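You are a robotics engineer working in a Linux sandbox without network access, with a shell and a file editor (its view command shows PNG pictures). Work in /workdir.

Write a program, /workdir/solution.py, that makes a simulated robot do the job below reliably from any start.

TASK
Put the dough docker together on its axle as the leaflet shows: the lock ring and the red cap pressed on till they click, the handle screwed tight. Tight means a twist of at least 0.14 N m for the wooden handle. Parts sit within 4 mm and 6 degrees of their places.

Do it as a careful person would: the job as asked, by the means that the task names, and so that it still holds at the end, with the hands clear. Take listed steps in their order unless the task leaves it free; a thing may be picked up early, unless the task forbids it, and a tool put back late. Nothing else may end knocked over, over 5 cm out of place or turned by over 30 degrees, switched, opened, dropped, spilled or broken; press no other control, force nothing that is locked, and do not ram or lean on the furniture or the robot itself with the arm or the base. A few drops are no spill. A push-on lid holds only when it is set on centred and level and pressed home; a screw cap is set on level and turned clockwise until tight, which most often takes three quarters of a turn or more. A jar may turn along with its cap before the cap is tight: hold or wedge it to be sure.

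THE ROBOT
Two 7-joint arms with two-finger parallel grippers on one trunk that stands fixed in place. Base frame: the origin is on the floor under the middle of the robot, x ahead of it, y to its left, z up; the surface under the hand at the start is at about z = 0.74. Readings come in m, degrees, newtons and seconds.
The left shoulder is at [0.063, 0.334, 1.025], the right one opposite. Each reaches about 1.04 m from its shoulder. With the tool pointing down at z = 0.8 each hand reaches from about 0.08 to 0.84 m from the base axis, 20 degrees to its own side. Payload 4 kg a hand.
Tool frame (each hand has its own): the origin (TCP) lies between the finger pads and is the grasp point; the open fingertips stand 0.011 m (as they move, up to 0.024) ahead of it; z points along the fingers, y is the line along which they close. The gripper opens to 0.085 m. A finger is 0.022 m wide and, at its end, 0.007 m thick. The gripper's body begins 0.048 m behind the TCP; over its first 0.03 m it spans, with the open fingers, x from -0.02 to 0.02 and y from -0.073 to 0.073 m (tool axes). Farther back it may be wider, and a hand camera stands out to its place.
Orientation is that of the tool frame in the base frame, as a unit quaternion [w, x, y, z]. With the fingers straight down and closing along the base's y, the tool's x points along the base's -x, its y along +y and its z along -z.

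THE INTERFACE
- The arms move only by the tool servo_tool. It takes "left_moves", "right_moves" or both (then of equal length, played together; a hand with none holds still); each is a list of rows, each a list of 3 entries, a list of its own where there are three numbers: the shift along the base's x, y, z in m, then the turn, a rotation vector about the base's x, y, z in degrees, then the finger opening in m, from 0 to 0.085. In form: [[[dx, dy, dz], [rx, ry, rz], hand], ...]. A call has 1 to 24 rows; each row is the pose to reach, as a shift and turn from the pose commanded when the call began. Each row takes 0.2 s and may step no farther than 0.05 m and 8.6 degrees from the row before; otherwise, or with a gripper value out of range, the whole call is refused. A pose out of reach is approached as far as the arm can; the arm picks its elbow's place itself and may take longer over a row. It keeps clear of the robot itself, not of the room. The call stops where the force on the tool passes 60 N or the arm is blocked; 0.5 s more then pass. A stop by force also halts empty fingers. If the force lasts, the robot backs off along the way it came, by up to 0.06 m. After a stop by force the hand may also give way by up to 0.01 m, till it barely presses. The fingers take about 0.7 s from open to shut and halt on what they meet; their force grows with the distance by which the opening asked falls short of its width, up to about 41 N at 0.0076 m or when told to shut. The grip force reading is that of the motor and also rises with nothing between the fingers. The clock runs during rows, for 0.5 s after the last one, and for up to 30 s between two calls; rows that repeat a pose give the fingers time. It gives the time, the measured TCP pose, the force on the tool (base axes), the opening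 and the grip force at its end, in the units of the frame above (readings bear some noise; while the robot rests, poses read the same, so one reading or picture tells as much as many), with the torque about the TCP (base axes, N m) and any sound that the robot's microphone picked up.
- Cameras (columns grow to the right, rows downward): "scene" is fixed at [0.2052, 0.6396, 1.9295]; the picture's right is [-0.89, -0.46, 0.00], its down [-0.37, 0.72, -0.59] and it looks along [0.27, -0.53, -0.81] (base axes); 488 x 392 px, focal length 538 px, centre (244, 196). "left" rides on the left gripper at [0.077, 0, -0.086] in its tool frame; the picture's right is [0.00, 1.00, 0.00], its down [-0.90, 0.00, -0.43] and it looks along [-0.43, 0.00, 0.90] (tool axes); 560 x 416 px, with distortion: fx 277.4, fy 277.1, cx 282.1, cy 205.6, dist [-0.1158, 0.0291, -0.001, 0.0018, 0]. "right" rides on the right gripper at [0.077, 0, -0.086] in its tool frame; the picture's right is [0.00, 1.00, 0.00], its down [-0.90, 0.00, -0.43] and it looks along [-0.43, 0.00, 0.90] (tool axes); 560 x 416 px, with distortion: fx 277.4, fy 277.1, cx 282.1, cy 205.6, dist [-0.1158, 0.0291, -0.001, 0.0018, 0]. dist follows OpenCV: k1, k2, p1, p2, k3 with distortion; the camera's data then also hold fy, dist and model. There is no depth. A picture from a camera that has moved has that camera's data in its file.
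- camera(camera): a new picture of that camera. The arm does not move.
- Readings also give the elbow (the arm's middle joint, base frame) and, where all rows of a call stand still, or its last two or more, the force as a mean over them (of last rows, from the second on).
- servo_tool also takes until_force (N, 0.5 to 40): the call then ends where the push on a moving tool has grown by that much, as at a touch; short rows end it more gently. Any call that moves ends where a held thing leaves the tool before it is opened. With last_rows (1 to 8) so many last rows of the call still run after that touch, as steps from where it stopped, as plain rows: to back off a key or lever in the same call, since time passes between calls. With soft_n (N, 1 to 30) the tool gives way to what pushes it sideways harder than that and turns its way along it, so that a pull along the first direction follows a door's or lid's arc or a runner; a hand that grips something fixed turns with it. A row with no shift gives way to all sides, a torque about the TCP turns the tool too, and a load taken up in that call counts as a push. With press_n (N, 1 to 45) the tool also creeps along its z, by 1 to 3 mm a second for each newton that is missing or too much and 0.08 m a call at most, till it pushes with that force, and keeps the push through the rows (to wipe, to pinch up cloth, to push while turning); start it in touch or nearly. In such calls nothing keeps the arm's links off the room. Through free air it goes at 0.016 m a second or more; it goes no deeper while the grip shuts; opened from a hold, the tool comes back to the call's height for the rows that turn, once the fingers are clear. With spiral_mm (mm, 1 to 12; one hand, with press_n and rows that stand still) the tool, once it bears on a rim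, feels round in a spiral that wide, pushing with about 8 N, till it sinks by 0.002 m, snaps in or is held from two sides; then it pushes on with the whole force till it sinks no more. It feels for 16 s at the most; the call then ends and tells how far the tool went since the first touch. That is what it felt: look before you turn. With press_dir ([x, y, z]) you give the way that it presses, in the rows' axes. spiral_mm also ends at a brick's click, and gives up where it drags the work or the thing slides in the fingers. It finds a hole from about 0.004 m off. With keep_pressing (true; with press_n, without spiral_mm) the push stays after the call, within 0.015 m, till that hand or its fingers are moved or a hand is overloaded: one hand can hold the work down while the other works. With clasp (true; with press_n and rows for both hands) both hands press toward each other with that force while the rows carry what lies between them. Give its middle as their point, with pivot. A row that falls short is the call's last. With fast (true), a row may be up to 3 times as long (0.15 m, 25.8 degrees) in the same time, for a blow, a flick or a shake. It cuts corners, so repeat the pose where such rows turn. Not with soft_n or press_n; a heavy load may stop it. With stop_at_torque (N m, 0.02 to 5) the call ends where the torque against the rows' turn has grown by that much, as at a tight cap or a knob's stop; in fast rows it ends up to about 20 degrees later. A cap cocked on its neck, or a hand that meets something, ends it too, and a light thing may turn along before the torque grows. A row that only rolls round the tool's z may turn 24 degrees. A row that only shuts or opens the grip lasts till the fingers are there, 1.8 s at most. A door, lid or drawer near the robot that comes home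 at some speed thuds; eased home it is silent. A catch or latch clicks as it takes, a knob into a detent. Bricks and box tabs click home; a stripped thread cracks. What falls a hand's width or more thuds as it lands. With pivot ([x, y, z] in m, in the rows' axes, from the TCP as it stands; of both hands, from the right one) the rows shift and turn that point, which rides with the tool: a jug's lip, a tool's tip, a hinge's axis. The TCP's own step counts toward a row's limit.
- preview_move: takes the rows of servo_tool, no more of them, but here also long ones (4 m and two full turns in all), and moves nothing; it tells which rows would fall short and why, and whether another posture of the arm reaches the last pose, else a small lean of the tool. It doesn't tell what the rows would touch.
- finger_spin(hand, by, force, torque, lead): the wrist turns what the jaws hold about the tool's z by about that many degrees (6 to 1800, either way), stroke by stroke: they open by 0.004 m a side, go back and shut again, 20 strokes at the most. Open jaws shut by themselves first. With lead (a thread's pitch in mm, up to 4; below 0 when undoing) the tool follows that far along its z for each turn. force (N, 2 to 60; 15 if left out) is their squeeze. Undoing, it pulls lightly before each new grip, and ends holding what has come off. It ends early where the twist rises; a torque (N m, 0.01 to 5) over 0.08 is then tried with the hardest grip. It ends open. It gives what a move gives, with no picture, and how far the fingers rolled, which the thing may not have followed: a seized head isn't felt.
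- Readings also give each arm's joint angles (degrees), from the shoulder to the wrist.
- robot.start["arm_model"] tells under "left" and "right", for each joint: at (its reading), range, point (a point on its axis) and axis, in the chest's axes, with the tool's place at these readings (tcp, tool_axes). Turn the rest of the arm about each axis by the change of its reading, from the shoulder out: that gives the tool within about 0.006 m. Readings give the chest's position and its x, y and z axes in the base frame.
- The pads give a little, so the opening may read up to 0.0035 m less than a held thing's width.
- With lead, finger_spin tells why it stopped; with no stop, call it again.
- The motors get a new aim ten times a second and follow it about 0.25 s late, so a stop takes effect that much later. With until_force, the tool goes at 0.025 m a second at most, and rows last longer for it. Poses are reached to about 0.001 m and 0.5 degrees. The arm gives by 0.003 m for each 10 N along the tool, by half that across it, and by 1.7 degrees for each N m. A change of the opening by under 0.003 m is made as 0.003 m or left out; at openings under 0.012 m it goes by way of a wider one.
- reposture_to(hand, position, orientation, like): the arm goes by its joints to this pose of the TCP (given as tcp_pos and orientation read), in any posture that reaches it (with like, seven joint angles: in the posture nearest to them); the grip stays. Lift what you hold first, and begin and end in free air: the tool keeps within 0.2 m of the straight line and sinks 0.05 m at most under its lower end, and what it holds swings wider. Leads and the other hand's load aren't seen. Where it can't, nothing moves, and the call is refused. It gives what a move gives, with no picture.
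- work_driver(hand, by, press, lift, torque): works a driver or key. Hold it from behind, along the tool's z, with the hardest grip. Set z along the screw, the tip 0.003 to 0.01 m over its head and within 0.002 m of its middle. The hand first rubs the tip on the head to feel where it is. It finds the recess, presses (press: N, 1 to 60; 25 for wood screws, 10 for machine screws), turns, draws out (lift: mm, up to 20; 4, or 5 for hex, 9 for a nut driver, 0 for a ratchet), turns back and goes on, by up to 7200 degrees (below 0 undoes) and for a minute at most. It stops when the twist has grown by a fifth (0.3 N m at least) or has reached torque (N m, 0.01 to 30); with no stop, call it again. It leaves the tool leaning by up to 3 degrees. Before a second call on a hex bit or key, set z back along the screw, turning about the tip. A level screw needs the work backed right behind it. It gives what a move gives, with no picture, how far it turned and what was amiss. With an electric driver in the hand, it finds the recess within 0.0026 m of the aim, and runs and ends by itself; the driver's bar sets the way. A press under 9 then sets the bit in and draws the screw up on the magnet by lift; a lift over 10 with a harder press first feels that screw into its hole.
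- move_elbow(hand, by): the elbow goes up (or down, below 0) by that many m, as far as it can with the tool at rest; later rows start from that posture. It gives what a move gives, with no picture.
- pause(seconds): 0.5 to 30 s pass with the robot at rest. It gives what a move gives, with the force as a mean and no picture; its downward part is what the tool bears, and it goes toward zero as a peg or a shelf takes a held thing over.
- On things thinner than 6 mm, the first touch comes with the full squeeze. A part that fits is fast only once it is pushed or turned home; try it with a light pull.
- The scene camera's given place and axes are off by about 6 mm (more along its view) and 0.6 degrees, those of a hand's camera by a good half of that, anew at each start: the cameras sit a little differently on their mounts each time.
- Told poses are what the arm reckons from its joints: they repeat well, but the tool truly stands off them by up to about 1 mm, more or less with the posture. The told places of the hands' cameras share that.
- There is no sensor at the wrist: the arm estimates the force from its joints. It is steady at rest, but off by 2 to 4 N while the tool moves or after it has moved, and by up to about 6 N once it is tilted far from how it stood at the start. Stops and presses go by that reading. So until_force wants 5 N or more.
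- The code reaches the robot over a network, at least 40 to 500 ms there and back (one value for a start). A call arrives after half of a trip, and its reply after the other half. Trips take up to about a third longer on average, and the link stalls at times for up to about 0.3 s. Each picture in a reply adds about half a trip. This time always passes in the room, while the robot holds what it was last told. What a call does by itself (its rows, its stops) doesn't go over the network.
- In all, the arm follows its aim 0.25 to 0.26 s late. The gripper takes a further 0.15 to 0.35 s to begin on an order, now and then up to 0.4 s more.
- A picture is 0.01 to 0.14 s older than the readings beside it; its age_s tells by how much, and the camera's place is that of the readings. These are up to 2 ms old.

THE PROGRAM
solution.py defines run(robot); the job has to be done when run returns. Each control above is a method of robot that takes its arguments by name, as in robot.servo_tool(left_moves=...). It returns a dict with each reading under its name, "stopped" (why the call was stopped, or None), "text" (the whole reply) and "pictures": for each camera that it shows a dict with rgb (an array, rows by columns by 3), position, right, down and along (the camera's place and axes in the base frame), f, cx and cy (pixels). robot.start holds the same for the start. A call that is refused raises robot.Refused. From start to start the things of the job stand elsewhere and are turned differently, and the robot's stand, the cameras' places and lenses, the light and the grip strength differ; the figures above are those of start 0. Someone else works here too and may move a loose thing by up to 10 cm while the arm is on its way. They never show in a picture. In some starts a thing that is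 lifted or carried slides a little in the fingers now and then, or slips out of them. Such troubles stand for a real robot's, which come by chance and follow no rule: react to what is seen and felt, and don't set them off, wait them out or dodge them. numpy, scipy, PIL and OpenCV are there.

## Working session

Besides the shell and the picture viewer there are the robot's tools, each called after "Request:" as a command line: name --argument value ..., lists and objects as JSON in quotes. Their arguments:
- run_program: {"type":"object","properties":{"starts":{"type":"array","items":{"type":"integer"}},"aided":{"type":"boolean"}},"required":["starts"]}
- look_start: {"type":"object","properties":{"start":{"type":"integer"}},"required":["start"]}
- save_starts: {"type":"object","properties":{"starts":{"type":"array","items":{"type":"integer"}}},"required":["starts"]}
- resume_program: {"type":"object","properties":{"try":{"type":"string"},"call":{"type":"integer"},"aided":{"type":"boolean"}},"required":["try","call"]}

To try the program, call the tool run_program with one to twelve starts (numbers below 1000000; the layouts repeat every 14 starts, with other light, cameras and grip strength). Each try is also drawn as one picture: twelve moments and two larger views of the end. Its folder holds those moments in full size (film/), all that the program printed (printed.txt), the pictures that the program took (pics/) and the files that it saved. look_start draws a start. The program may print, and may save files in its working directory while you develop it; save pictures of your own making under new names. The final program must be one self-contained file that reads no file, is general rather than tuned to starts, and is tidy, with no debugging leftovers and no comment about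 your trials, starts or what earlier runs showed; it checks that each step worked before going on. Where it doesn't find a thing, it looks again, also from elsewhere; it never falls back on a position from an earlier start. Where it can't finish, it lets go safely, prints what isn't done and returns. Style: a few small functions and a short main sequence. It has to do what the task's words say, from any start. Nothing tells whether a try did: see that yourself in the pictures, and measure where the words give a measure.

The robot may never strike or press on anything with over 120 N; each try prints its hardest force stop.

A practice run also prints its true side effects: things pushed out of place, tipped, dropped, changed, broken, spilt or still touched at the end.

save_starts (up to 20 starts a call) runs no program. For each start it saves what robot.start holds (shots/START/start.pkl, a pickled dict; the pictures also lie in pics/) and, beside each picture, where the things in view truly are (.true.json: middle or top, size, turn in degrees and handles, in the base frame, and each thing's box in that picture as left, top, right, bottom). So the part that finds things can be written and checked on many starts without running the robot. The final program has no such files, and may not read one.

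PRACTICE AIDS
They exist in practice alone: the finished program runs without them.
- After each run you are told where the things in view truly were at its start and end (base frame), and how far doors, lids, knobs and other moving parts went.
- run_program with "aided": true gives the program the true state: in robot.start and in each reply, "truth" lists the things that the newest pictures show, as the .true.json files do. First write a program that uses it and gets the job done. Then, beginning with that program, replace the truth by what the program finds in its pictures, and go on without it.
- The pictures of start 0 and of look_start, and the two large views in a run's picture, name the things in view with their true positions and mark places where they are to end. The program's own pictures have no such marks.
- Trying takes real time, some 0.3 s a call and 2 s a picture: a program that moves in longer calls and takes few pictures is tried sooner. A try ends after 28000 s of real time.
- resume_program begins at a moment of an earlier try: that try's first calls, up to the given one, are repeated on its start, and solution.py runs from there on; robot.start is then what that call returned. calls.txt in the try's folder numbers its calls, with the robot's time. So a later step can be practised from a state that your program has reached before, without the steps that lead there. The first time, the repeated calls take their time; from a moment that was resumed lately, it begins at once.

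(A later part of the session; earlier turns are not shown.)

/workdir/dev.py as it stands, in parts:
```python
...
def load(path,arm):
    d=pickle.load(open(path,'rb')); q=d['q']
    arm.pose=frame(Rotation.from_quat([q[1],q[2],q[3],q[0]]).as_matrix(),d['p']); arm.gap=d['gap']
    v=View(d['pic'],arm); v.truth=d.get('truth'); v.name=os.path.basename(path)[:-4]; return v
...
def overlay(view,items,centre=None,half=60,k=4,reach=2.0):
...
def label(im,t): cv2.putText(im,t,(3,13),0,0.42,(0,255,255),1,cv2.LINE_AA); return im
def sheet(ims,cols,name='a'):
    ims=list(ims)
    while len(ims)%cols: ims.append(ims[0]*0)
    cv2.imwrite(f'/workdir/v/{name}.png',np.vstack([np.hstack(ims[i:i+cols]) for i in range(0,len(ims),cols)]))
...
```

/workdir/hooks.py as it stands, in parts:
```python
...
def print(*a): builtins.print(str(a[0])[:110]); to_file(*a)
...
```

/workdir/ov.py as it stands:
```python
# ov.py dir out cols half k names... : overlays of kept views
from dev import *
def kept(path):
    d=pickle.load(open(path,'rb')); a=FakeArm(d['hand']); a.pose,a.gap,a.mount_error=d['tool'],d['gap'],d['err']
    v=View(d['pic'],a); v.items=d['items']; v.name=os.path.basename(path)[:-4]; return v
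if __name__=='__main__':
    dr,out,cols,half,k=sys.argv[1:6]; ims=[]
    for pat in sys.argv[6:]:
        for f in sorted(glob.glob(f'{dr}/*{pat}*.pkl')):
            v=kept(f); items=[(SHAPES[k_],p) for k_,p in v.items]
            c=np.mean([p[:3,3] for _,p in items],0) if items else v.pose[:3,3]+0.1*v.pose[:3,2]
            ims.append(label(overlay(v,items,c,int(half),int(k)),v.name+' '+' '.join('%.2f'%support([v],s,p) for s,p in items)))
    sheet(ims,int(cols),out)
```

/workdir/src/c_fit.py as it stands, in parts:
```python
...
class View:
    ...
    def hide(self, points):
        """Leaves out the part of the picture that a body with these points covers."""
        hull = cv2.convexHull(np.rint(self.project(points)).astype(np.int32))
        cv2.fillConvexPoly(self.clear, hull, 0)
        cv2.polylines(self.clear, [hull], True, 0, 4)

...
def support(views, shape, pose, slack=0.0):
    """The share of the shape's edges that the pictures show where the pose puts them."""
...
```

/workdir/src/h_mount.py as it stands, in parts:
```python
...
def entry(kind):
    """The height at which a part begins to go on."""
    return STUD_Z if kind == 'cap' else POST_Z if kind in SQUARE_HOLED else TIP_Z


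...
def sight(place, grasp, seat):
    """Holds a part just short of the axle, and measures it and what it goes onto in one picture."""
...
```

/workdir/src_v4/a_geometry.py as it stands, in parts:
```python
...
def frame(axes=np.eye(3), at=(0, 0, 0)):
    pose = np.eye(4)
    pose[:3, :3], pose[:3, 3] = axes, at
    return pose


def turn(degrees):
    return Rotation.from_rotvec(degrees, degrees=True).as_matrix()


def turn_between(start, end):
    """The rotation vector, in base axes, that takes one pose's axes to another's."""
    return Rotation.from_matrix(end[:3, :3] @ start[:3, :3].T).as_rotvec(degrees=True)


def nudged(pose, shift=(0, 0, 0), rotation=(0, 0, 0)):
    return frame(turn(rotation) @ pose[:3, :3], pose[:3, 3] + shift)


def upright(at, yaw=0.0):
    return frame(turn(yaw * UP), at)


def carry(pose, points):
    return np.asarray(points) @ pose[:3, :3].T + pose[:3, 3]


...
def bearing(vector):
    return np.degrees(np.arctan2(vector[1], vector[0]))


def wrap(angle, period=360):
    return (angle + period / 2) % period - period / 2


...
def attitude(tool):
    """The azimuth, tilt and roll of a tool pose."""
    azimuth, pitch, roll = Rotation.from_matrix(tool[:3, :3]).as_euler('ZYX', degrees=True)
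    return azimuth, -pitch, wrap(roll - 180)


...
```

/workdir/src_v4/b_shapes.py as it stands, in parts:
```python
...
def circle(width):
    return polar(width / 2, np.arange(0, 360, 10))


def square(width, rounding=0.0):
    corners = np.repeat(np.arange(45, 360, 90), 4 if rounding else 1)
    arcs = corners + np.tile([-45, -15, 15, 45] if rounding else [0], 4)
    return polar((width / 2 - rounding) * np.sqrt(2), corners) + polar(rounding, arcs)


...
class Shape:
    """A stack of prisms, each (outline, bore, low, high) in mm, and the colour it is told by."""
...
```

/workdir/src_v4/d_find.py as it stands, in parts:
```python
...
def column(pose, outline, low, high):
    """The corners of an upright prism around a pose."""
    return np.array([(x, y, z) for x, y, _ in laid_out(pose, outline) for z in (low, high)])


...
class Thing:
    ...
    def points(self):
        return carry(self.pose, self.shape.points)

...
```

View /workdir/v/m44.png

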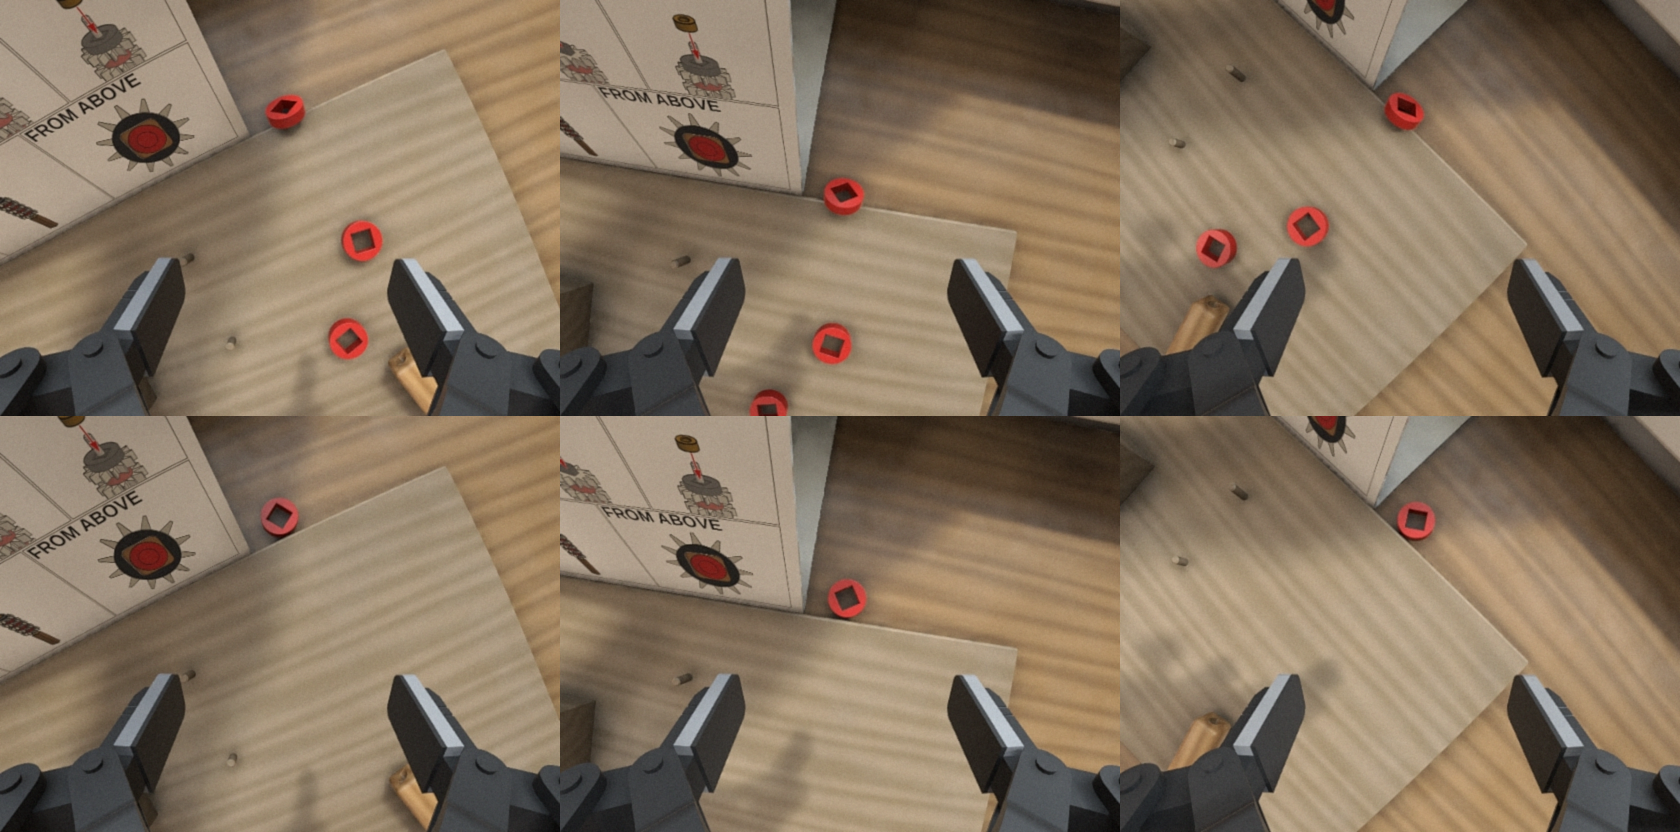

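```bash
cd /workdir && grep -n -E "sight|held|Setback|inspect" runs/026_start48/log.txt | cut -c1-150 | head -40; cat t27.py; ls runs/026_start48/*sight* | head -20
```

```text
22:[86] held collar ref 0.0 slid 0.0 [-1.  -0.9 -0. ] -0.0 0.76 
23:[86] sight [ 0.6721 -0.0842] [-0.1 -0.6] 0.0 0.73
26:[93] inspect collar 0.9 0.69 [-0.   0.2] others [(9, 0.57), (16, 0.36)] 
30:[103] held core ref 0.0 slid 0.0 [-0.3 -0.7  0. ] -0.0 0.36 
31:[103] sight [ 0.6704 -0.0834] [-1.7  0.9] -0.0 0.67
34:[111] inspect core 2.3 0.68 [ 0.8 -0.6] others [(8, 0.54), (11, 0.52), (22, 0.38)] 
40:[133] held wheel ref 0.0 slid 0.0 [-0.2 -0.5 -0. ] -0.5 0.62 
41:[133] sight [ 0.6692 -0.0791] [-1.2  4.3] 28.2 0.41
43:[139] held wheel ref 0.0 slid 0.0 [-0.2 -0.2 -0. ] -0.1 0.73 
44:[139] sight [ 0.6657 -0.0799] [-3.5 -0.8] 8.7 0.46
46:[144] held wheel ref 0.0 slid 0.0 [ 0.5 -0.5 -0. ] -0.0 0.75 
47:[144] sight [ 0.6636 -0.0787] [-2.1  1.1] -34.7 0.4
49:Setback: the top of the axle is not to be seen.
55:[169] held wheel ref 0.0 slid 0.0 [-0.3 -0.8 -0. ] -0.2 0.77 
56:[169] sight [ 0.6659 -0.077 ] [0.2 2.9] 39.1 0.37
58:Setback: the top of the axle is not to be seen.
68:[217] held wheel ref 0.0 slid 0.0 [-0.  -0.9 -0. ] -0.2 0.75 
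69:[217] sight [ 0.6656 -0.0799] [-0.1 -0. ] -1.4 0.34
71:Setback: the top of the axle is not to be seen.
77:[242] held wheel ref 0.0 slid 0.0 [-0.3 -0.6 -0. ] -0.2 0.74 
78:[242] sight [ 0.6654 -0.0768] [-0.3  3. ] -30.0 0.39
80:Setback: the top of the axle is not to be seen.
91:[291] held wheel ref 0.0 slid 0.0 [ 0.4 -0.9 -0. ] -0.3 0.65 
92:[291] sight [ 0.6661 -0.0806] [ 0.4 -0.7] -4.0 0.34
94:Setback: the top of the axle is not to be seen.
100:[316] held wheel ref 0.0 slid 0.0 [-0.1 -0.8 -0. ] -0.3 0.72 
101:[316] sight [ 0.665  -0.0767] [-0.7  3.1] -31.0 0.41
103:[321] held wheel ref 0.0 slid 0.0 [ 0.2 -0.4 -0. ] 0.0 0.85 
104:[321] sight [ 0.6623 -0.0836] [-2.6 -6.9] -6.1 0.44
106:[326] held wheel ref 0.0 slid 0.0 [ 0.2  0.2 -0. ] -0.0 0.81 
107:[326] sight [ 0.6618 -0.0841] [-0.5 -0.5] 11.4 0.45
109:[331] held wheel ref 0.0 slid 0.0 [-0.5 -0.1 -0. ] 0.1 0.85 
110:[331] sight [ 0.6624 -0.0865] [ 0.6 -2.4] -0.4 0.49
113:[337] held wheel ref 0.0 slid 0.0 [ 0.2 -0.1 -0. ] 0.1 0.86 
114:[337] sight [ 0.663  -0.0871] [ 0.6 -0.5] 4.5 0.48
116:[342] held wheel ref 0.0 slid 0.0 [-0.4  0.5 -0. ] -0.2 0.63 
117:[342] sight [ 0.6652 -0.0849] [2.2 2.1] -6.9 0.33
119:Setback: the top of the axle is not to be seen.
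132:[392] held wheel ref 0.0 slid 0.0 [-0.2 -1.1 -0. ] -0.3 0.68 
133:[392] sight [ 0.6655 -0.0854] [2.5 1.6] -3.5 0.28
from ov import *
class P: pass
for b in (0,0.12,0.2):
    COLOURS['wood']=(1.8+b,b,-1.8+b); print('b',b)
    for tag,kind in (('sight','handle'),('after','handle'),('sight','cap')):
        o=[]
        for d in sorted(glob.glob('runs/02[124]_*')):
          for f in sorted(glob.glob(f'{d}/*{tag}.pkl'))[::-1]:
            D=pickle.load(open(f,'rb')); k,p=D['items'][0]
            if k!=kind: continue
            v=kept(f); t=[t for t in D['truth'] if t['name']=='wooden handle']
            if not t: continue
            t=t[0]
            if kind=='cap':
                pl=P(); pl.axle=D['axle']; v.hide(carry(p,SHAPES['cap'].points)); p2=see_target(pl,v,'cap',D['seat'])
                tc=[t for t in D['truth'] if t['name']=='handle cap'][0]; ref=p[:3,3]-tc['centre']
            elif tag=='sight':
                g=P(); g.kind='handle'; g.shape=SHAPES[k]; p2=see_held(v,g,p,1e-5); ref=0
            else: p2=settle([v],k,p,ON_AXLE,0.003).pose; ref=0
            e=turn(-attitude(v.tool)[0]*UP)@(p2[:3,3]-t['centre']-ref)*1000
            o.append(f"{e[0]:.1f},{e[1]:.1f}" if tag=='sight' else f"{e[2]:.1f},{wrap(bearing(p2[:,0])-t['yaw'],90):.0f}"); break
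        print('  ',tag,kind,' | '.join(o))
runs/026_start48/0086_sight.pkl
runs/026_start48/0103_sight.pkl
runs/026_start48/0133_sight.pkl
runs/026_start48/0139_sight.pkl
runs/026_start48/0144_sight.pkl
runs/026_start48/0169_sight.pkl
runs/026_start48/0217_sight.pkl
runs/026_start48/0242_sight.pkl
runs/026_start48/0291_sight.pkl
runs/026_start48/0316_sight.pkl
runs/026_start48/0321_sight.pkl
runs/026_start48/0326_sight.pkl
runs/026_start48/0331_sight.pkl
runs/026_start48/0337_sight.pkl
runs/026_start48/0342_sight.pkl
runs/026_start48/0392_sight.pkl
runs/026_start48/0417_sight.pkl
runs/026_start48/0466_sight.pkl
runs/026_start48/0491_sight.pkl
```

```bash
cd /workdir && cat t9.py; cat ov.py; cat dev.py
```

```text
# offline planning test: the whole job on a kinematic stand-in, true layouts or random ones (N>=100)
import dev
from dev import *
from multiprocessing import Pool
class R:
    Refused=KeyError
    start={'chest position':[0,0,1.025],**{h+k:v for h in('left','right') for k,v in(('_orientation',[0,0,1,0]),('_tcp_pos',[0,0,0]),('_finger_gap',0.085),('_force',[0,0,0]),('_moment',[0,0,0]),('_joint angles',[0]*7))},'stopped':None}
def layout(st):
    T=true_things(st); ax=[t for k,t in T if k=='axle'][0]; B=upright((*ax['centre'][:2],BOARD_Z),ax['yaw']+90); th=[]
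    for k,t in T:
        if k=='axle': continue
        p=true_pose(k,t)
        if k!='handle' and t['tilt']%180:
            out=beyond(B,BOARD,p[:2,3]); p=frame(tipped(t['tilt'],bearing(B[:,0])+90*out.argmax()),t['centre'])
        th.append(Thing(k,p,1)); th[-1].examined=True
    return B,th
def one(st):
    cv2.setNumThreads(1); t0=time.time(); out=[]
    P=Workplace(R); P.board,P.loose=layout(st); P.bench=bench_relief(P.board)
    if st>=100:
        rng=np.random.default_rng(st); keep_=[]
        for t in P.loose:
            while 1:
                loc=rng.uniform((-0.17,-0.38),(0.11,0.38)); at=carry(P.board,(*loc,0))[:2]
                axes=turn(rng.uniform(0,360)*UP)@(turn([0,90,0]) if t.kind=='handle' else np.eye(3))
                t.pose=resting(t.kind,axes,at,BOARD_Z); r=P.bench if not keep_ else rel
                if r.grown(0.006).headroom(t.points)>-0.001: break
            keep_.append(t); rel=Relief(r.heights.copy()); rel.add(t.points)
    def follow(a,path,**o): a.aim=a.pose=path[-1]; a.gap=max(a.opening,a.opening+0.012); return True
    Arm.follow=follow; Arm.can_follow=lambda *a:True
    for a in P.arms: a.aim=a.pose=a.home
    dev.confirm=lambda place,thing,arm,tool: place.go(arm, arm.climb(tool, tool[2, 3] + 0.07)[-1])
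    def around(at,kinds):
        t=P.loose[-1]
        t.examined=True
        if t.quality==0: t.quality=1; out.append(f'relay {t.kind} lean {lean(t.pose):.0f}')
    P.look_around=around
    real=dev.__dict__.setdefault('real_push',dev.push_aside)
    def push(place,thing):
        ok=real(place,thing)
        if ok:
            a=[a for a in P.arms if a.distance_to(a.home)>0.01][0]; way=unit((a.aim-thing.pose)[:3,3]*(1,1,0))
            thing.pose=resting(thing.kind,np.eye(3) if thing.kind not in TALL else thing.pose[:3,:3],(thing.pose[:3,3]+PUSH*way)[:2],BOARD_Z); P.loose.append(thing); out.append('PUSH '+thing.kind)
        return ok
    dev.push_aside=push
    try:
        clear_the_axle(P); out.append('|')
        for kind,seat in STEPS:
            g=fetch(P,kind); a=g.arm
            tool=holding_upright(a,g.in_hand,np.r_[P.board[:2,3],max(seat,TIP_Z)+0.022+g.shape.height/2],0); P.go(a,nudged(tool,-(g.shape.radius+0.024)*heading(attitude(tool)[0])))
            a.held=None; P.stack.append(Thing(kind,upright((*P.board[:2,3],seat+g.shape.height/2)),1))
            if g.opening-g.width<0.012: out.append('tight '+kind)
    except (Setback,GiveUp) as e: out.append('FAIL '+str(e))
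    return f'{st} ({time.time()-t0:.0f}s): '+', '.join(out)
if __name__=='__main__':
    with Pool(2) as p:
        for r in p.imap(one,list(map(int,sys.argv[1:]))): print(r,flush=True)
# ov.py dir out cols half k names... : overlays of kept views
from dev import *
def kept(path):
    d=pickle.load(open(path,'rb')); a=FakeArm(d['hand']); a.pose,a.gap,a.mount_error=d['tool'],d['gap'],d['err']
    v=View(d['pic'],a); v.items=d['items']; v.name=os.path.basename(path)[:-4]; return v
if __name__=='__main__':
    dr,out,cols,half,k=sys.argv[1:6]; ims=[]
    for pat in sys.argv[6:]:
        for f in sorted(glob.glob(f'{dr}/*{pat}*.pkl')):
            v=kept(f); items=[(SHAPES[k_],p) for k_,p in v.items]
            c=np.mean([p[:3,3] for _,p in items],0) if items else v.pose[:3,3]+0.1*v.pose[:3,2]
            ims.append(label(overlay(v,items,c,int(half),int(k)),v.name+' '+' '.join('%.2f'%support([v],s,p) for s,p in items)))
    sheet(ims,int(cols),out)
import glob,pickle,json,os,sys,time
import numpy as np
SRC=''.join(open(f).read() for f in sorted(glob.glob('/workdir/src/*.py')))
exec(compile(SRC,'SRC','exec'))
np.set_printoptions(precision=4,suppress=True,linewidth=200)
class FakeArm:
    def __init__(s,name): s.name=name; s.mount_error=np.eye(4)
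def load(path,arm):
    d=pickle.load(open(path,'rb')); q=d['q']
    arm.pose=frame(Rotation.from_quat([q[1],q[2],q[3],q[0]]).as_matrix(),d['p']); arm.gap=d['gap']
    v=View(d['pic'],arm); v.truth=d.get('truth'); v.name=os.path.basename(path)[:-4]; return v
NAMES={'brass collar':'collar','square core':'core','spiked wheel':'wheel','spacer ring':'spacer','lock ring':'lock ring','wooden handle':'handle','handle cap':'cap','docker axle':'axle'}
def true_things(start):
    T={}
    for s in (start%14,start%14+14):
      for f in glob.glob(f'/workdir/shots/{s}/pics/*.true.json'):
        for t in json.load(open(f))['things']:
            if t['name'] in NAMES: T[(NAMES[t['name']],tuple(t['centre']))]=t
    if not any(k[0]=='axle' for k in T):
        c,y={10:([0.682,0.091,0.856],-87),12:([0.677,-0.153,0.856],-99)}[start%14]; T[('axle',tuple(c))]=dict(centre=c,yaw=y,tilt=0)
    return [(k[0],t) for k,t in T.items()]
def true_pose(kind,t):
    if kind=='handle' and t['tilt']>80: return frame(turn(t['yaw']*UP)@turn([0,90,0]),t['centre'])
    return upright(t['centre'],t['yaw'])
def overlay(view,items,centre=None,half=60,k=4,reach=2.0):
    c=view.project(items[0][1][:3,3] if centre is None else centre); o=np.rint(c-half).astype(int)
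    M=np.array([[k,0,-k*o[0]],[0,k,-k*o[1]]],float)
    im=cv2.warpAffine(view.lens['rgb'][...,::-1].copy(),M,(2*half*k,2*half*k),flags=cv2.INTER_CUBIC)
    m=cv2.warpAffine(view.clear,M,(2*half*k,2*half*k)); cs,_=cv2.findContours(m,cv2.RETR_LIST,cv2.CHAIN_APPROX_NONE); cv2.drawContours(im,cs,-1,(255,128,0),1)
    for shape,pose in items:
        P,cr,off,cl=match_edges(view,shape,pose,reach)
        for p,f,w in zip(view.project(P),off,cl):
            good=w*np.exp(-(f/1.3)**2)>0.4
            cv2.circle(im,tuple(np.rint((p-o)*k*4).astype(int)),4,(0,255,0) if good else (255,0,255),-1,cv2.LINE_AA,2)
    return im
def label(im,t): cv2.putText(im,t,(3,13),0,0.42,(0,255,255),1,cv2.LINE_AA); return im
def sheet(ims,cols,name='a'):
    ims=list(ims)
    while len(ims)%cols: ims.append(ims[0]*0)
    cv2.imwrite(f'/workdir/v/{name}.png',np.vstack([np.hstack(ims[i:i+cols]) for i in range(0,len(ims),cols)]))
DATA=sorted(glob.glob('/workdir/runs/00[679]_start*'),key=lambda d:int(d.split('start')[1]))
MOUNT=frame(Rotation.from_matrix(np.array([[0,1,0],[-0.9036,0,-0.4283],[-0.4283,0,0.9036]]).T).as_matrix(),(0.077,0,-0.086))
def run_views(d,gap=0.085):
    """the pictures that a run took, as views"""
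    arms={n:FakeArm(n) for n in ('left','right')}; out=[]
    for f in sorted(glob.glob(d+'/pics/*.png')):
        n,hand=os.path.basename(f)[:-4].split('_')
        if hand=='scene' or int(n)==0: continue
        p=json.load(open(f[:-4]+'.json')); p['rgb']=cv2.imread(f)[...,::-1].copy(); a=arms[hand]
        cam=frame(Rotation.from_matrix(np.transpose([p['right'],p['down'],p['along']])).as_matrix(),p['position'])
        a.pose,a.gap=cam@np.linalg.inv(MOUNT),gap
        v=View(p,a); v.name=n+hand[0]; out.append(v)
    return out
log=keep=say=off_truth=lambda *a,**k:None
```

```bash
cd /workdir && cat > t30.py <<'E'
# t30.py out cols half k files : the target of sight pictures, with the fit
from ov import *
class P: pass
def sight_view(f):
    D=pickle.load(open(f,'rb')); v=kept(f); k,p=D['items'][0]
    v.hide(carry(p,SHAPES[k].points)); pl=P(); pl.axle=D['axle']
    return D,v,k,pl
if __name__=='__main__':
    out,cols,half,kk=sys.argv[1:5]; ims=[]
    for f in sys.argv[5:]:
        D,v,k,pl=sight_view(f)
        c=np.r_[pl.axle[:2,3],entry(k)-0.01]
        im=overlay(v,[],c,int(half),int(kk))
        im=np.clip((im/255.)**0.6*255,0,255).astype(np.uint8)
        ims.append(label(im,f[5:-4]))
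    sheet(ims,int(cols),out)
E
python3 t30.py s48 4 65 3 runs/026_start48/0{133,139,144,169,217,331}_sight.pkl $(for d in 026_start49 026_start50 026_start51 026_start52 022_start34 025_start42; do ls runs/$d/*sight.pkl | sed -n 4p; done)
```

```text
(no output)
```

View /workdir/v/s48.png

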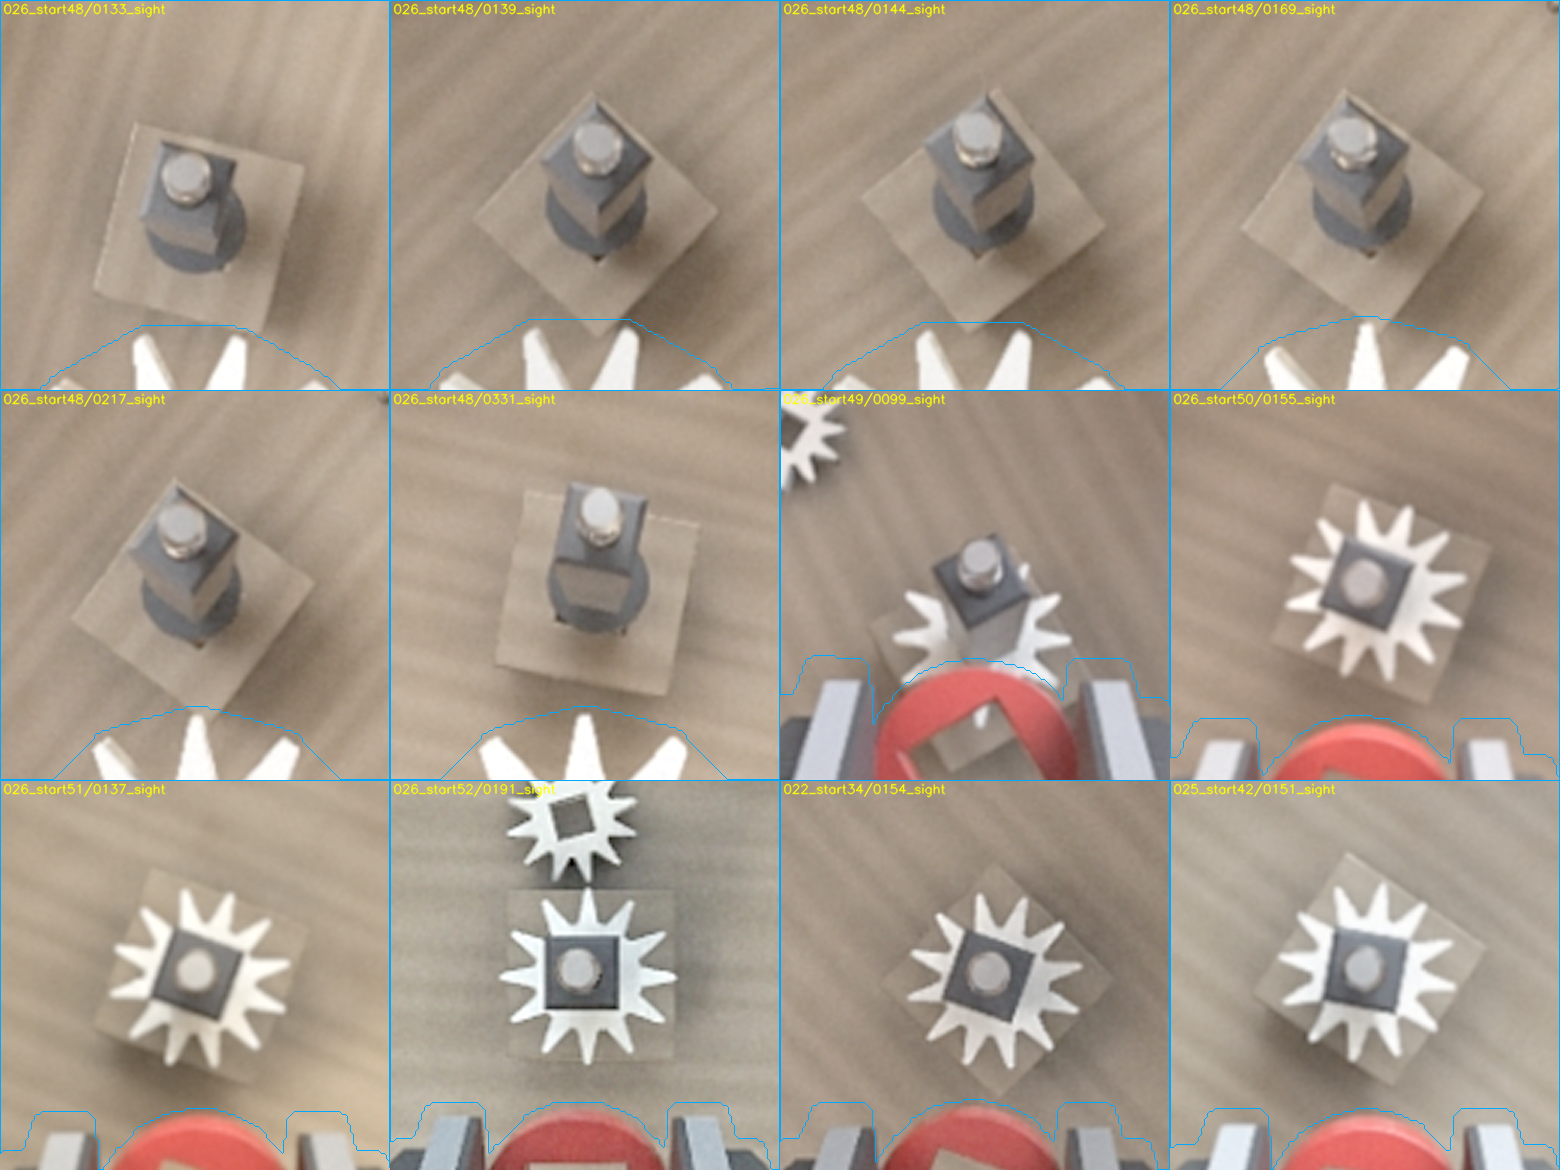

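```bash
cd /workdir && cat > t31.py <<'E'
from t30 import *
from multiprocessing import Pool
def target(pl,v,kind,shape):
    expected = frame(pl.axle[:3, :3], (*pl.axle[:2, 3], entry(kind) - shape.points[:, 2].max()))
    guesses = [nudged(expected, (x, y, 0), yaw * UP) for x, y in itertools.product((0, -0.003, 0.003), repeat=2) for yaw in range(0, 90, 15)]
    guesses.sort(key=lambda pose: -support([v], shape, pose, 0.002))
    pose = max((fit([v], shape, guess, LEVEL) for guess in [expected] + guesses[:4]), key=lambda pose: support([v], shape, pose))
    return pose,support([v],shape,pose)
TOP=Shape('dark',(square(16),None,-0.2,0))
def one(d):
    cv2.setNumThreads(1); R=[]
    for f in sorted(glob.glob(d+'/*sight.pkl')):
        D,v,k,pl=sight_view(f)
        if k not in SQUARE_HOLED: continue
        tip=max((fit([v],SHAPES['tip'],upright((*(pl.axle[:2,3]+o),TIP_Z)),LEVEL) for o in itertools.product((0,-.004,.004),repeat=2)),key=lambda p:support([v],SHAPES['tip'],p)); ts=support([v],SHAPES['tip'],tip)
        v.hide(column(pl.axle, circle(0.007), POST_Z, TIP_Z)); bare=(POST_Z-D['seat'])/MM
        r=[target(pl,v,k,s) for s in (Shape('dark', (square(16), None, -bare if bare < 25 else -10, 0)),TOP)]+[(tip,ts)]
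        R.append((f,attitude(v.tool),r))
    return d,R
if __name__=='__main__':
    ds=[d for d in sorted(glob.glob('runs/02[1-6]_*'))]
    with Pool(2) as p: res=p.map(one,ds)
    pickle.dump(res,open('t31.pkl','wb'))
E
time python3 t31.py; cat > t32.py <<'E'
from t30 import *
for d,R in pickle.load(open('t31.pkl','rb')):
    if len(R)<5: continue
    o=d[5:]
    for m in range(3):
        xy=np.array([r[2][m][0][:2,3] for r in R])*1000; s=np.array([r[2][m][1] for r in R]); e=np.linalg.norm(xy-np.median(xy,0),axis=1)
        o+=f' | min {s.min():.2f} med {np.median(s):.2f} dev {np.median(e):.1f} max {e.max():.1f}'
    df=np.array([(turn(-r[1][0]*UP)@(r[2][1][0]-r[2][0][0])[:3,3])[:2]*1000 for r in R]); dy=[wrap(turn_between(r[2][0][0],r[2][1][0])[2],90) for r in R]
    print(o,'| d',df.mean(0).round(1),np.abs(df).max(0).round(1),np.abs(dy).max().round(1))
E
python3 t32.py
```

```text
021_start28 | min 0.78 med 0.91 dev 0.5 max 0.7 | min 0.80 med 0.91 dev 0.4 max 0.8 | min 0.47 med 0.50 dev 0.6 max 3.8 | d [-0. -0.] [0.5 0.2] 0.8
021_start30 | min 0.68 med 0.84 dev 0.4 max 1.4 | min 0.67 med 0.88 dev 0.4 max 0.9 | min 0.50 med 0.56 dev 1.0 max 2.3 | d [-0.2  0. ] [1.7 0.2] 8.2
021_start34 | min 0.63 med 0.88 dev 1.3 max 2.6 | min 0.79 med 0.95 dev 0.8 max 3.3 | min 0.60 med 0.65 dev 2.3 max 3.9 | d [-0.6  0.1] [2.  0.4] 1.9
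021_start38 | min 0.64 med 0.85 dev 0.4 max 2.2 | min 0.74 med 0.90 dev 0.4 max 2.1 | min 0.44 med 0.53 dev 1.0 max 5.0 | d [-0.2  0. ] [0.6 0.2] 0.9
022_start34 | min 0.66 med 0.92 dev 1.6 max 2.3 | min 0.75 med 0.94 dev 1.8 max 2.4 | min 0.64 med 0.71 dev 2.2 max 3.3 | d [-0.2 -0. ] [0.5 0.1] 1.0
022_start35 | min 0.62 med 0.90 dev 0.8 max 1.6 | min 0.68 med 0.95 dev 0.6 max 1.5 | min 0.56 med 0.70 dev 0.6 max 2.0 | d [-0.2 -0.1] [1.  0.3] 0.4
022_start36 | min 0.64 med 0.86 dev 0.8 max 2.5 | min 0.69 med 0.88 dev 0.7 max 2.1 | min 0.36 med 0.44 dev 1.3 max 7.1 | d [-0.2 -0.1] [0.8 0.2] 1.7
022_start37 | min 0.67 med 0.90 dev 0.5 max 0.8 | min 0.83 med 0.94 dev 0.4 max 0.6 | min 0.49 med 0.53 dev 0.6 max 1.5 | d [-0.1 -0. ] [0.7 0.2] 0.9
022_start39 | min 0.58 med 0.96 dev 0.2 max 0.6 | min 0.58 med 0.95 dev 0.2 max 0.6 | min 0.51 med 0.57 dev 0.5 max 0.7 | d [-0.  0.] [0.1 0. ] 0.1
022_start40 | min 0.59 med 0.89 dev 0.7 max 1.8 | min 0.80 med 0.92 dev 0.5 max 1.1 | min 0.48 med 0.53 dev 0.9 max 6.4 | d [-0.2 -0. ] [2.3 0.4] 3.3
024_start41 | min 0.63 med 0.88 dev 0.3 max 0.8 | min 0.75 med 0.89 dev 0.3 max 0.8 | min 0.48 med 0.54 dev 0.7 max 1.3 | d [-0.1 -0. ] [0.2 0.1] 1.4
025_start42 | min 0.76 med 0.93 dev 0.3 max 0.6 | min 0.86 med 0.93 dev 0.2 max 0.6 | min 0.43 med 0.52 dev 0.7 max 1.2 | d [-0.1  0. ] [0.3 0.2] 0.7
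025_start43 | min 0.54 med 0.85 dev 0.4 max 1.0 | min 0.57 med 0.85 dev 0.5 max 0.9 | min 0.53 med 0.63 dev 0.7 max 1.1 | d [-0.1 -0. ] [0.5 0.1] 1.6
025_start45 | min 0.63 med 0.88 dev 0.6 max 1.1 | min 0.81 med 0.93 dev 0.6 max 1.3 | min 0.50 med 0.55 dev 0.8 max 3.8 | d [-0.3 -0. ] [1.2 0.2] 2.3
025_start46 | min 0.77 med 0.85 dev 0.4 max 1.5 | min 0.83 med 0.90 dev 0.6 max 1.7 | min 0.57 med 0.70 dev 1.0 max 1.8 | d [-0.2 -0. ] [0.5 0.3] 0.9
025_start47 | min 0.61 med 0.89 dev 0.3 max 0.8 | min 0.75 med 0.91 dev 0.3 max 2.2 | min 0.41 med 0.57 dev 0.9 max 5.8 | d [-0.2 -0.1] [1.4 0.3] 2.5
025_start55 | min 0.66 med 0.92 dev 0.4 max 1.4 | min 0.73 med 0.91 dev 0.3 max 1.0 | min 0.47 med 0.51 dev 0.9 max 7.9 | d [-0.3  0. ] [2.3 0.1] 1.2
026_start44 | min 0.55 med 0.86 dev 0.4 max 0.9 | min 0.60 med 0.93 dev 0.3 max 0.6 | min 0.46 med 0.52 dev 0.6 max 1.4 | d [-0.5 -0. ] [1.4 0.1] 0.6
026_start48 | min 0.28 med 0.39 dev 3.7 max 6.1 | min 0.24 med 0.42 dev 5.6 max 7.4 | min 0.28 med 0.49 dev 0.3 max 12.8 | d [-0.9 -1. ] [4.3 3.4] 41.4
026_start49 | min 0.58 med 0.82 dev 0.5 max 1.6 | min 0.63 med 0.89 dev 0.4 max 1.8 | min 0.39 med 0.45 dev 1.3 max 2.0 | d [-0.2 -0. ] [1.2 0.2] 4.1
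026_start50 | min 0.61 med 0.81 dev 0.3 max 1.0 | min 0.69 med 0.88 dev 0.3 max 1.1 | min 0.46 med 0.53 dev 0.8 max 1.7 | d [-0.2 -0. ] [0.5 0.1] 1.3
026_start51 | min 0.66 med 0.89 dev 0.6 max 1.1 | min 0.85 med 0.90 dev 0.6 max 1.1 | min 0.47 med 0.52 dev 0.8 max 2.7 | d [-0.1 -0. ] [0.8 0.2] 0.3
026_start52 | min 0.71 med 0.89 dev 0.3 max 2.2 | min 0.80 med 0.93 dev 0.4 max 2.2 | min 0.56 med 0.63 dev 0.6 max 1.8 | d [-0.1 -0. ] [0.5 0.1] 1.0
026_start53 | min 0.72 med 0.89 dev 0.4 max 1.5 | min 0.79 med 0.92 dev 0.3 max 1.1 | min 0.46 med 0.51 dev 0.4 max 2.2 | d [-0.4 -0.1] [1.8 0.4] 2.9
026_start54 | min 0.53 med 0.86 dev 0.5 max 2.2 | min 0.69 med 0.92 dev 0.5 max 2.2 | min 0.45 med 0.54 dev 0.5 max 3.7 | d [-0.4 -0. ] [2.  0.1] 1.6
real	0m22.824s
user	0m40.741s
sys	0m0.446s
```

```bash
cd /workdir && cat > t33.py <<'E'
from t31 import *
R=dict(pickle.load(open('t31.pkl','rb')))['runs/026_start48']; ims=[]
for f,att,r in R:
    print(f[-14:],np.round(att),[((p[:2,3]*1000).round(1).tolist(),round(wrap(bearing(p[:,0]),90)),round(float(s),2)) for p,s in r])
for f,att,r in R[:4]:
    D,v,k,pl=sight_view(f); v.hide(column(pl.axle, circle(0.007), POST_Z, TIP_Z))
    ims.append(overlay(v,[(TOP,r[1][0])],None,35,5))
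sheet(ims,4,'s48')
E
python3 t33.py; sed -n 1,4p runs/026_start48/log.txt | cut -c1-200; sed -n 27,45p runs/026_start48/log.txt | cut -c1-220
```

```text
0133_sight.pkl [-78.  22.   1.] [([669.2, -79.1], 25, 0.41), ([670.2, -83.3], -2, 0.48), ([670.9, -83.2], 0, 0.59)]
0139_sight.pkl [-49.  22.   0.] [([665.7, -79.9], 34, 0.46), ([665.1, -77.0], -7, 0.42), ([670.1, -84.4], 0, 0.52)]
0144_sight.pkl [-41.  22.   1.] [([663.6, -78.7], -1, 0.4), ([662.4, -78.7], -11, 0.42), ([669.8, -85.0], 0, 0.53)]
0169_sight.pkl [-56.  22.  -0.] [([665.9, -77.0], -17, 0.37), ([664.0, -76.9], -5, 0.42), ([670.3, -84.4], 0, 0.54)]
0217_sight.pkl [-56.  22.  -0.] [([665.6, -79.9], 32, 0.34), ([663.4, -76.8], -2, 0.42), ([670.3, -84.4], 0, 0.5)]
0242_sight.pkl [-56.  22.  -0.] [([665.4, -76.8], 4, 0.39), ([664.3, -76.9], -7, 0.46), ([670.2, -84.3], 0, 0.48)]
0291_sight.pkl [-56.  22.   0.] [([666.1, -80.6], 30, 0.34), ([663.7, -77.5], 3, 0.43), ([670.2, -84.5], 0, 0.46)]
0316_sight.pkl [-56.  22.  -0.] [([665.0, -76.7], 3, 0.41), ([663.5, -76.6], 6, 0.46), ([670.3, -84.3], 0, 0.49)]
0321_sight.pkl [ 3. 22. -0.] [([662.3, -83.6], -3, 0.44), ([661.3, -82.8], -11, 0.47), ([663.8, -79.3], 0, 0.34)]
0326_sight.pkl [-3. 22.  0.] [([661.8, -84.1], 8, 0.45), ([660.1, -83.8], 16, 0.45), ([666.3, -81.5], 0, 0.34)]
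0331_sight.pkl [ 8. 22.  0.] [([662.4, -86.5], 8, 0.49), ([660.8, -88.6], 22, 0.51), ([666.5, -83.1], 0, 0.28)]
0337_sight.pkl [ 8. 22. -0.] [([663.0, -87.1], 12, 0.48), ([660.6, -89.2], -4, 0.46), ([666.7, -83.4], 0, 0.29)]
0342_sight.pkl [-78.  22.  -0.] [([665.2, -84.9], 5, 0.33), ([662.8, -83.5], -21, 0.28), ([670.1, -83.9], 0, 0.51)]
0392_sight.pkl [-78.  22.   0.] [([665.5, -85.4], 9, 0.28), ([662.8, -84.5], -16, 0.28), ([670.1, -83.8], 0, 0.43)]
0417_sight.pkl [-78.  22.   0.] [([663.5, -81.6], -22, 0.37), ([662.5, -84.7], -18, 0.26), ([658.0, -88.4], 0, 0.39)]
0466_sight.pkl [-78.  22.  -0.] [([664.8, -85.0], 5, 0.3), ([662.6, -84.3], -17, 0.25), ([670.3, -84.2], 0, 0.54)]
0491_sight.pkl [-77.  22.  -0.] [([667.7, -81.4], 41, 0.3), ([665.0, -85.0], 7, 0.24), ([670.3, -84.1], 0, 0.51)]
[15] drifted l t 42.6 z 1.0799 err [-0.5  0.2 -0.1] att [19.  4. -0.] F [0.5, -1.1, 0.3] M [0.03, 0.06, -0.05] Mz 0.05 gap 0.0853 q [-5, 18, 20, 79, -7, 80, 6]  
[26] calibrated 54 0.14 [ 2.6  3.3  6.7  0.   0.1  0.1  1.3  2.3  4.9  0.   0.  -0.3]
[26] board (array([ 0.6722, -0.0836]), np.float64(-3.0000000000000004))
[26] bore [ 0.5905 -0.1687  0.7605] 0 0.87 1.1
[93] checkpoint s1
[96] confirm core [ 1.2  0.  -0. ] [ 0.  -0.  -2.7] [0.6]
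[100] picked core r t 219.5 z 0.8470 err [0.1 0.3 0.3] att [90. 32.  0.] F [0.0, 2.0, 0.4] M [-0.19, 0.02, -0.02] Mz 0.03 gap 0.016 q [1, 78, -49, 20, 17, 80, 77]  
[103] held core ref 0.0 slid 0.0 [-0.3 -0.7  0. ] -0.0 0.36 
[103] sight [ 0.6704 -0.0834] [-1.7  0.9] -0.0 0.67
[106]   offer (0, 0) depth 9.5 off [ 0.3 -0.1] r t 233.4 z 1.0454 err [ 0.3 -0.1  0. ] att [-3. 32.  0.] F [1.7, 0.9, 0.5] M [-0.11, 0.23, 0.04] Mz -0.10 gap 0.016 q [22, 30, -13, 76, 32, 51, -51]  
[108]   low 0.8355 r t 239.5 z 0.9294 err [0.4 0.1 0.5] att [-3. 32.  0.] F [1.3, 0.2, 1.1] M [-0.06, 0.21, -0.03] Mz -0.01 gap 0.016 q [26, 36, -6, 88, 39, 35, -62]  
[111] inspect core 2.3 0.68 [ 0.8 -0.6] others [(8, 0.54), (11, 0.52), (22, 0.38)] 
[111] checkpoint s2
[118] found [('wheel', [0.834, 0.247, 0.755], 22, np.float64(0.95))]
[124] found [('wheel', [0.647, 0.222, 0.757], 0, np.float64(0.94)), ('wheel', [0.647, 0.327, 0.753], 18, np.float64(0.89))]
[127] confirm wheel [-0.7 -1.1  0. ] [0.  0.  0.1] [0.9]
[131] picked wheel l t 286.4 z 0.7764 err [-0.2 -0.2  0.4] att [-17.  22.  -0.] F [0.3, -0.9, -0.2] M [0.1, -0.09, -0.09] Mz 0.13 gap 0.0545 q [26, 56, 5, 74, -3, 29, -5]  
[133] held wheel ref 0.0 slid 0.0 [-0.2 -0.5 -0. ] -0.5 0.62 
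[133] sight [ 0.6692 -0.0791] [-1.2  4.3] 28.2 0.41
[136]   offer (0, 0) depth -0.9 off [-0.1 -0.3] l t 296.7 z 0.9648 err [-0.1 -0.3  0.1] att [-49.  22.   0.] F [-0.6, 0.5, 1.4] M [-0.11, -0.2, 0.01] Mz 0.02 gap 0.0545 q [27, 48, -10, 52, 1, 59, 17] stopped in row 6 (le
[139] held wheel ref 0.0 slid 0.0 [-0.2 -0.2 -0. ] -0.1 0.73 
[139] sight [ 0.6657 -0.0799] [-3.5 -0.8] 8.7 0.46
[141]   offer (-1, 0) depth -21.5 off [-0.1  0.6] l t 304.4 z 0.9854 err [ 0.6 -0.1 -0.1] att [-41.  22.   1.] F [1.0, -0.5, 1.8] M [0.08, 0.06, -0.32] Mz 0.31 gap 0.0545 q [30, 47, -6, 51, 2, 60, 6] stopped in row 6 (le
```

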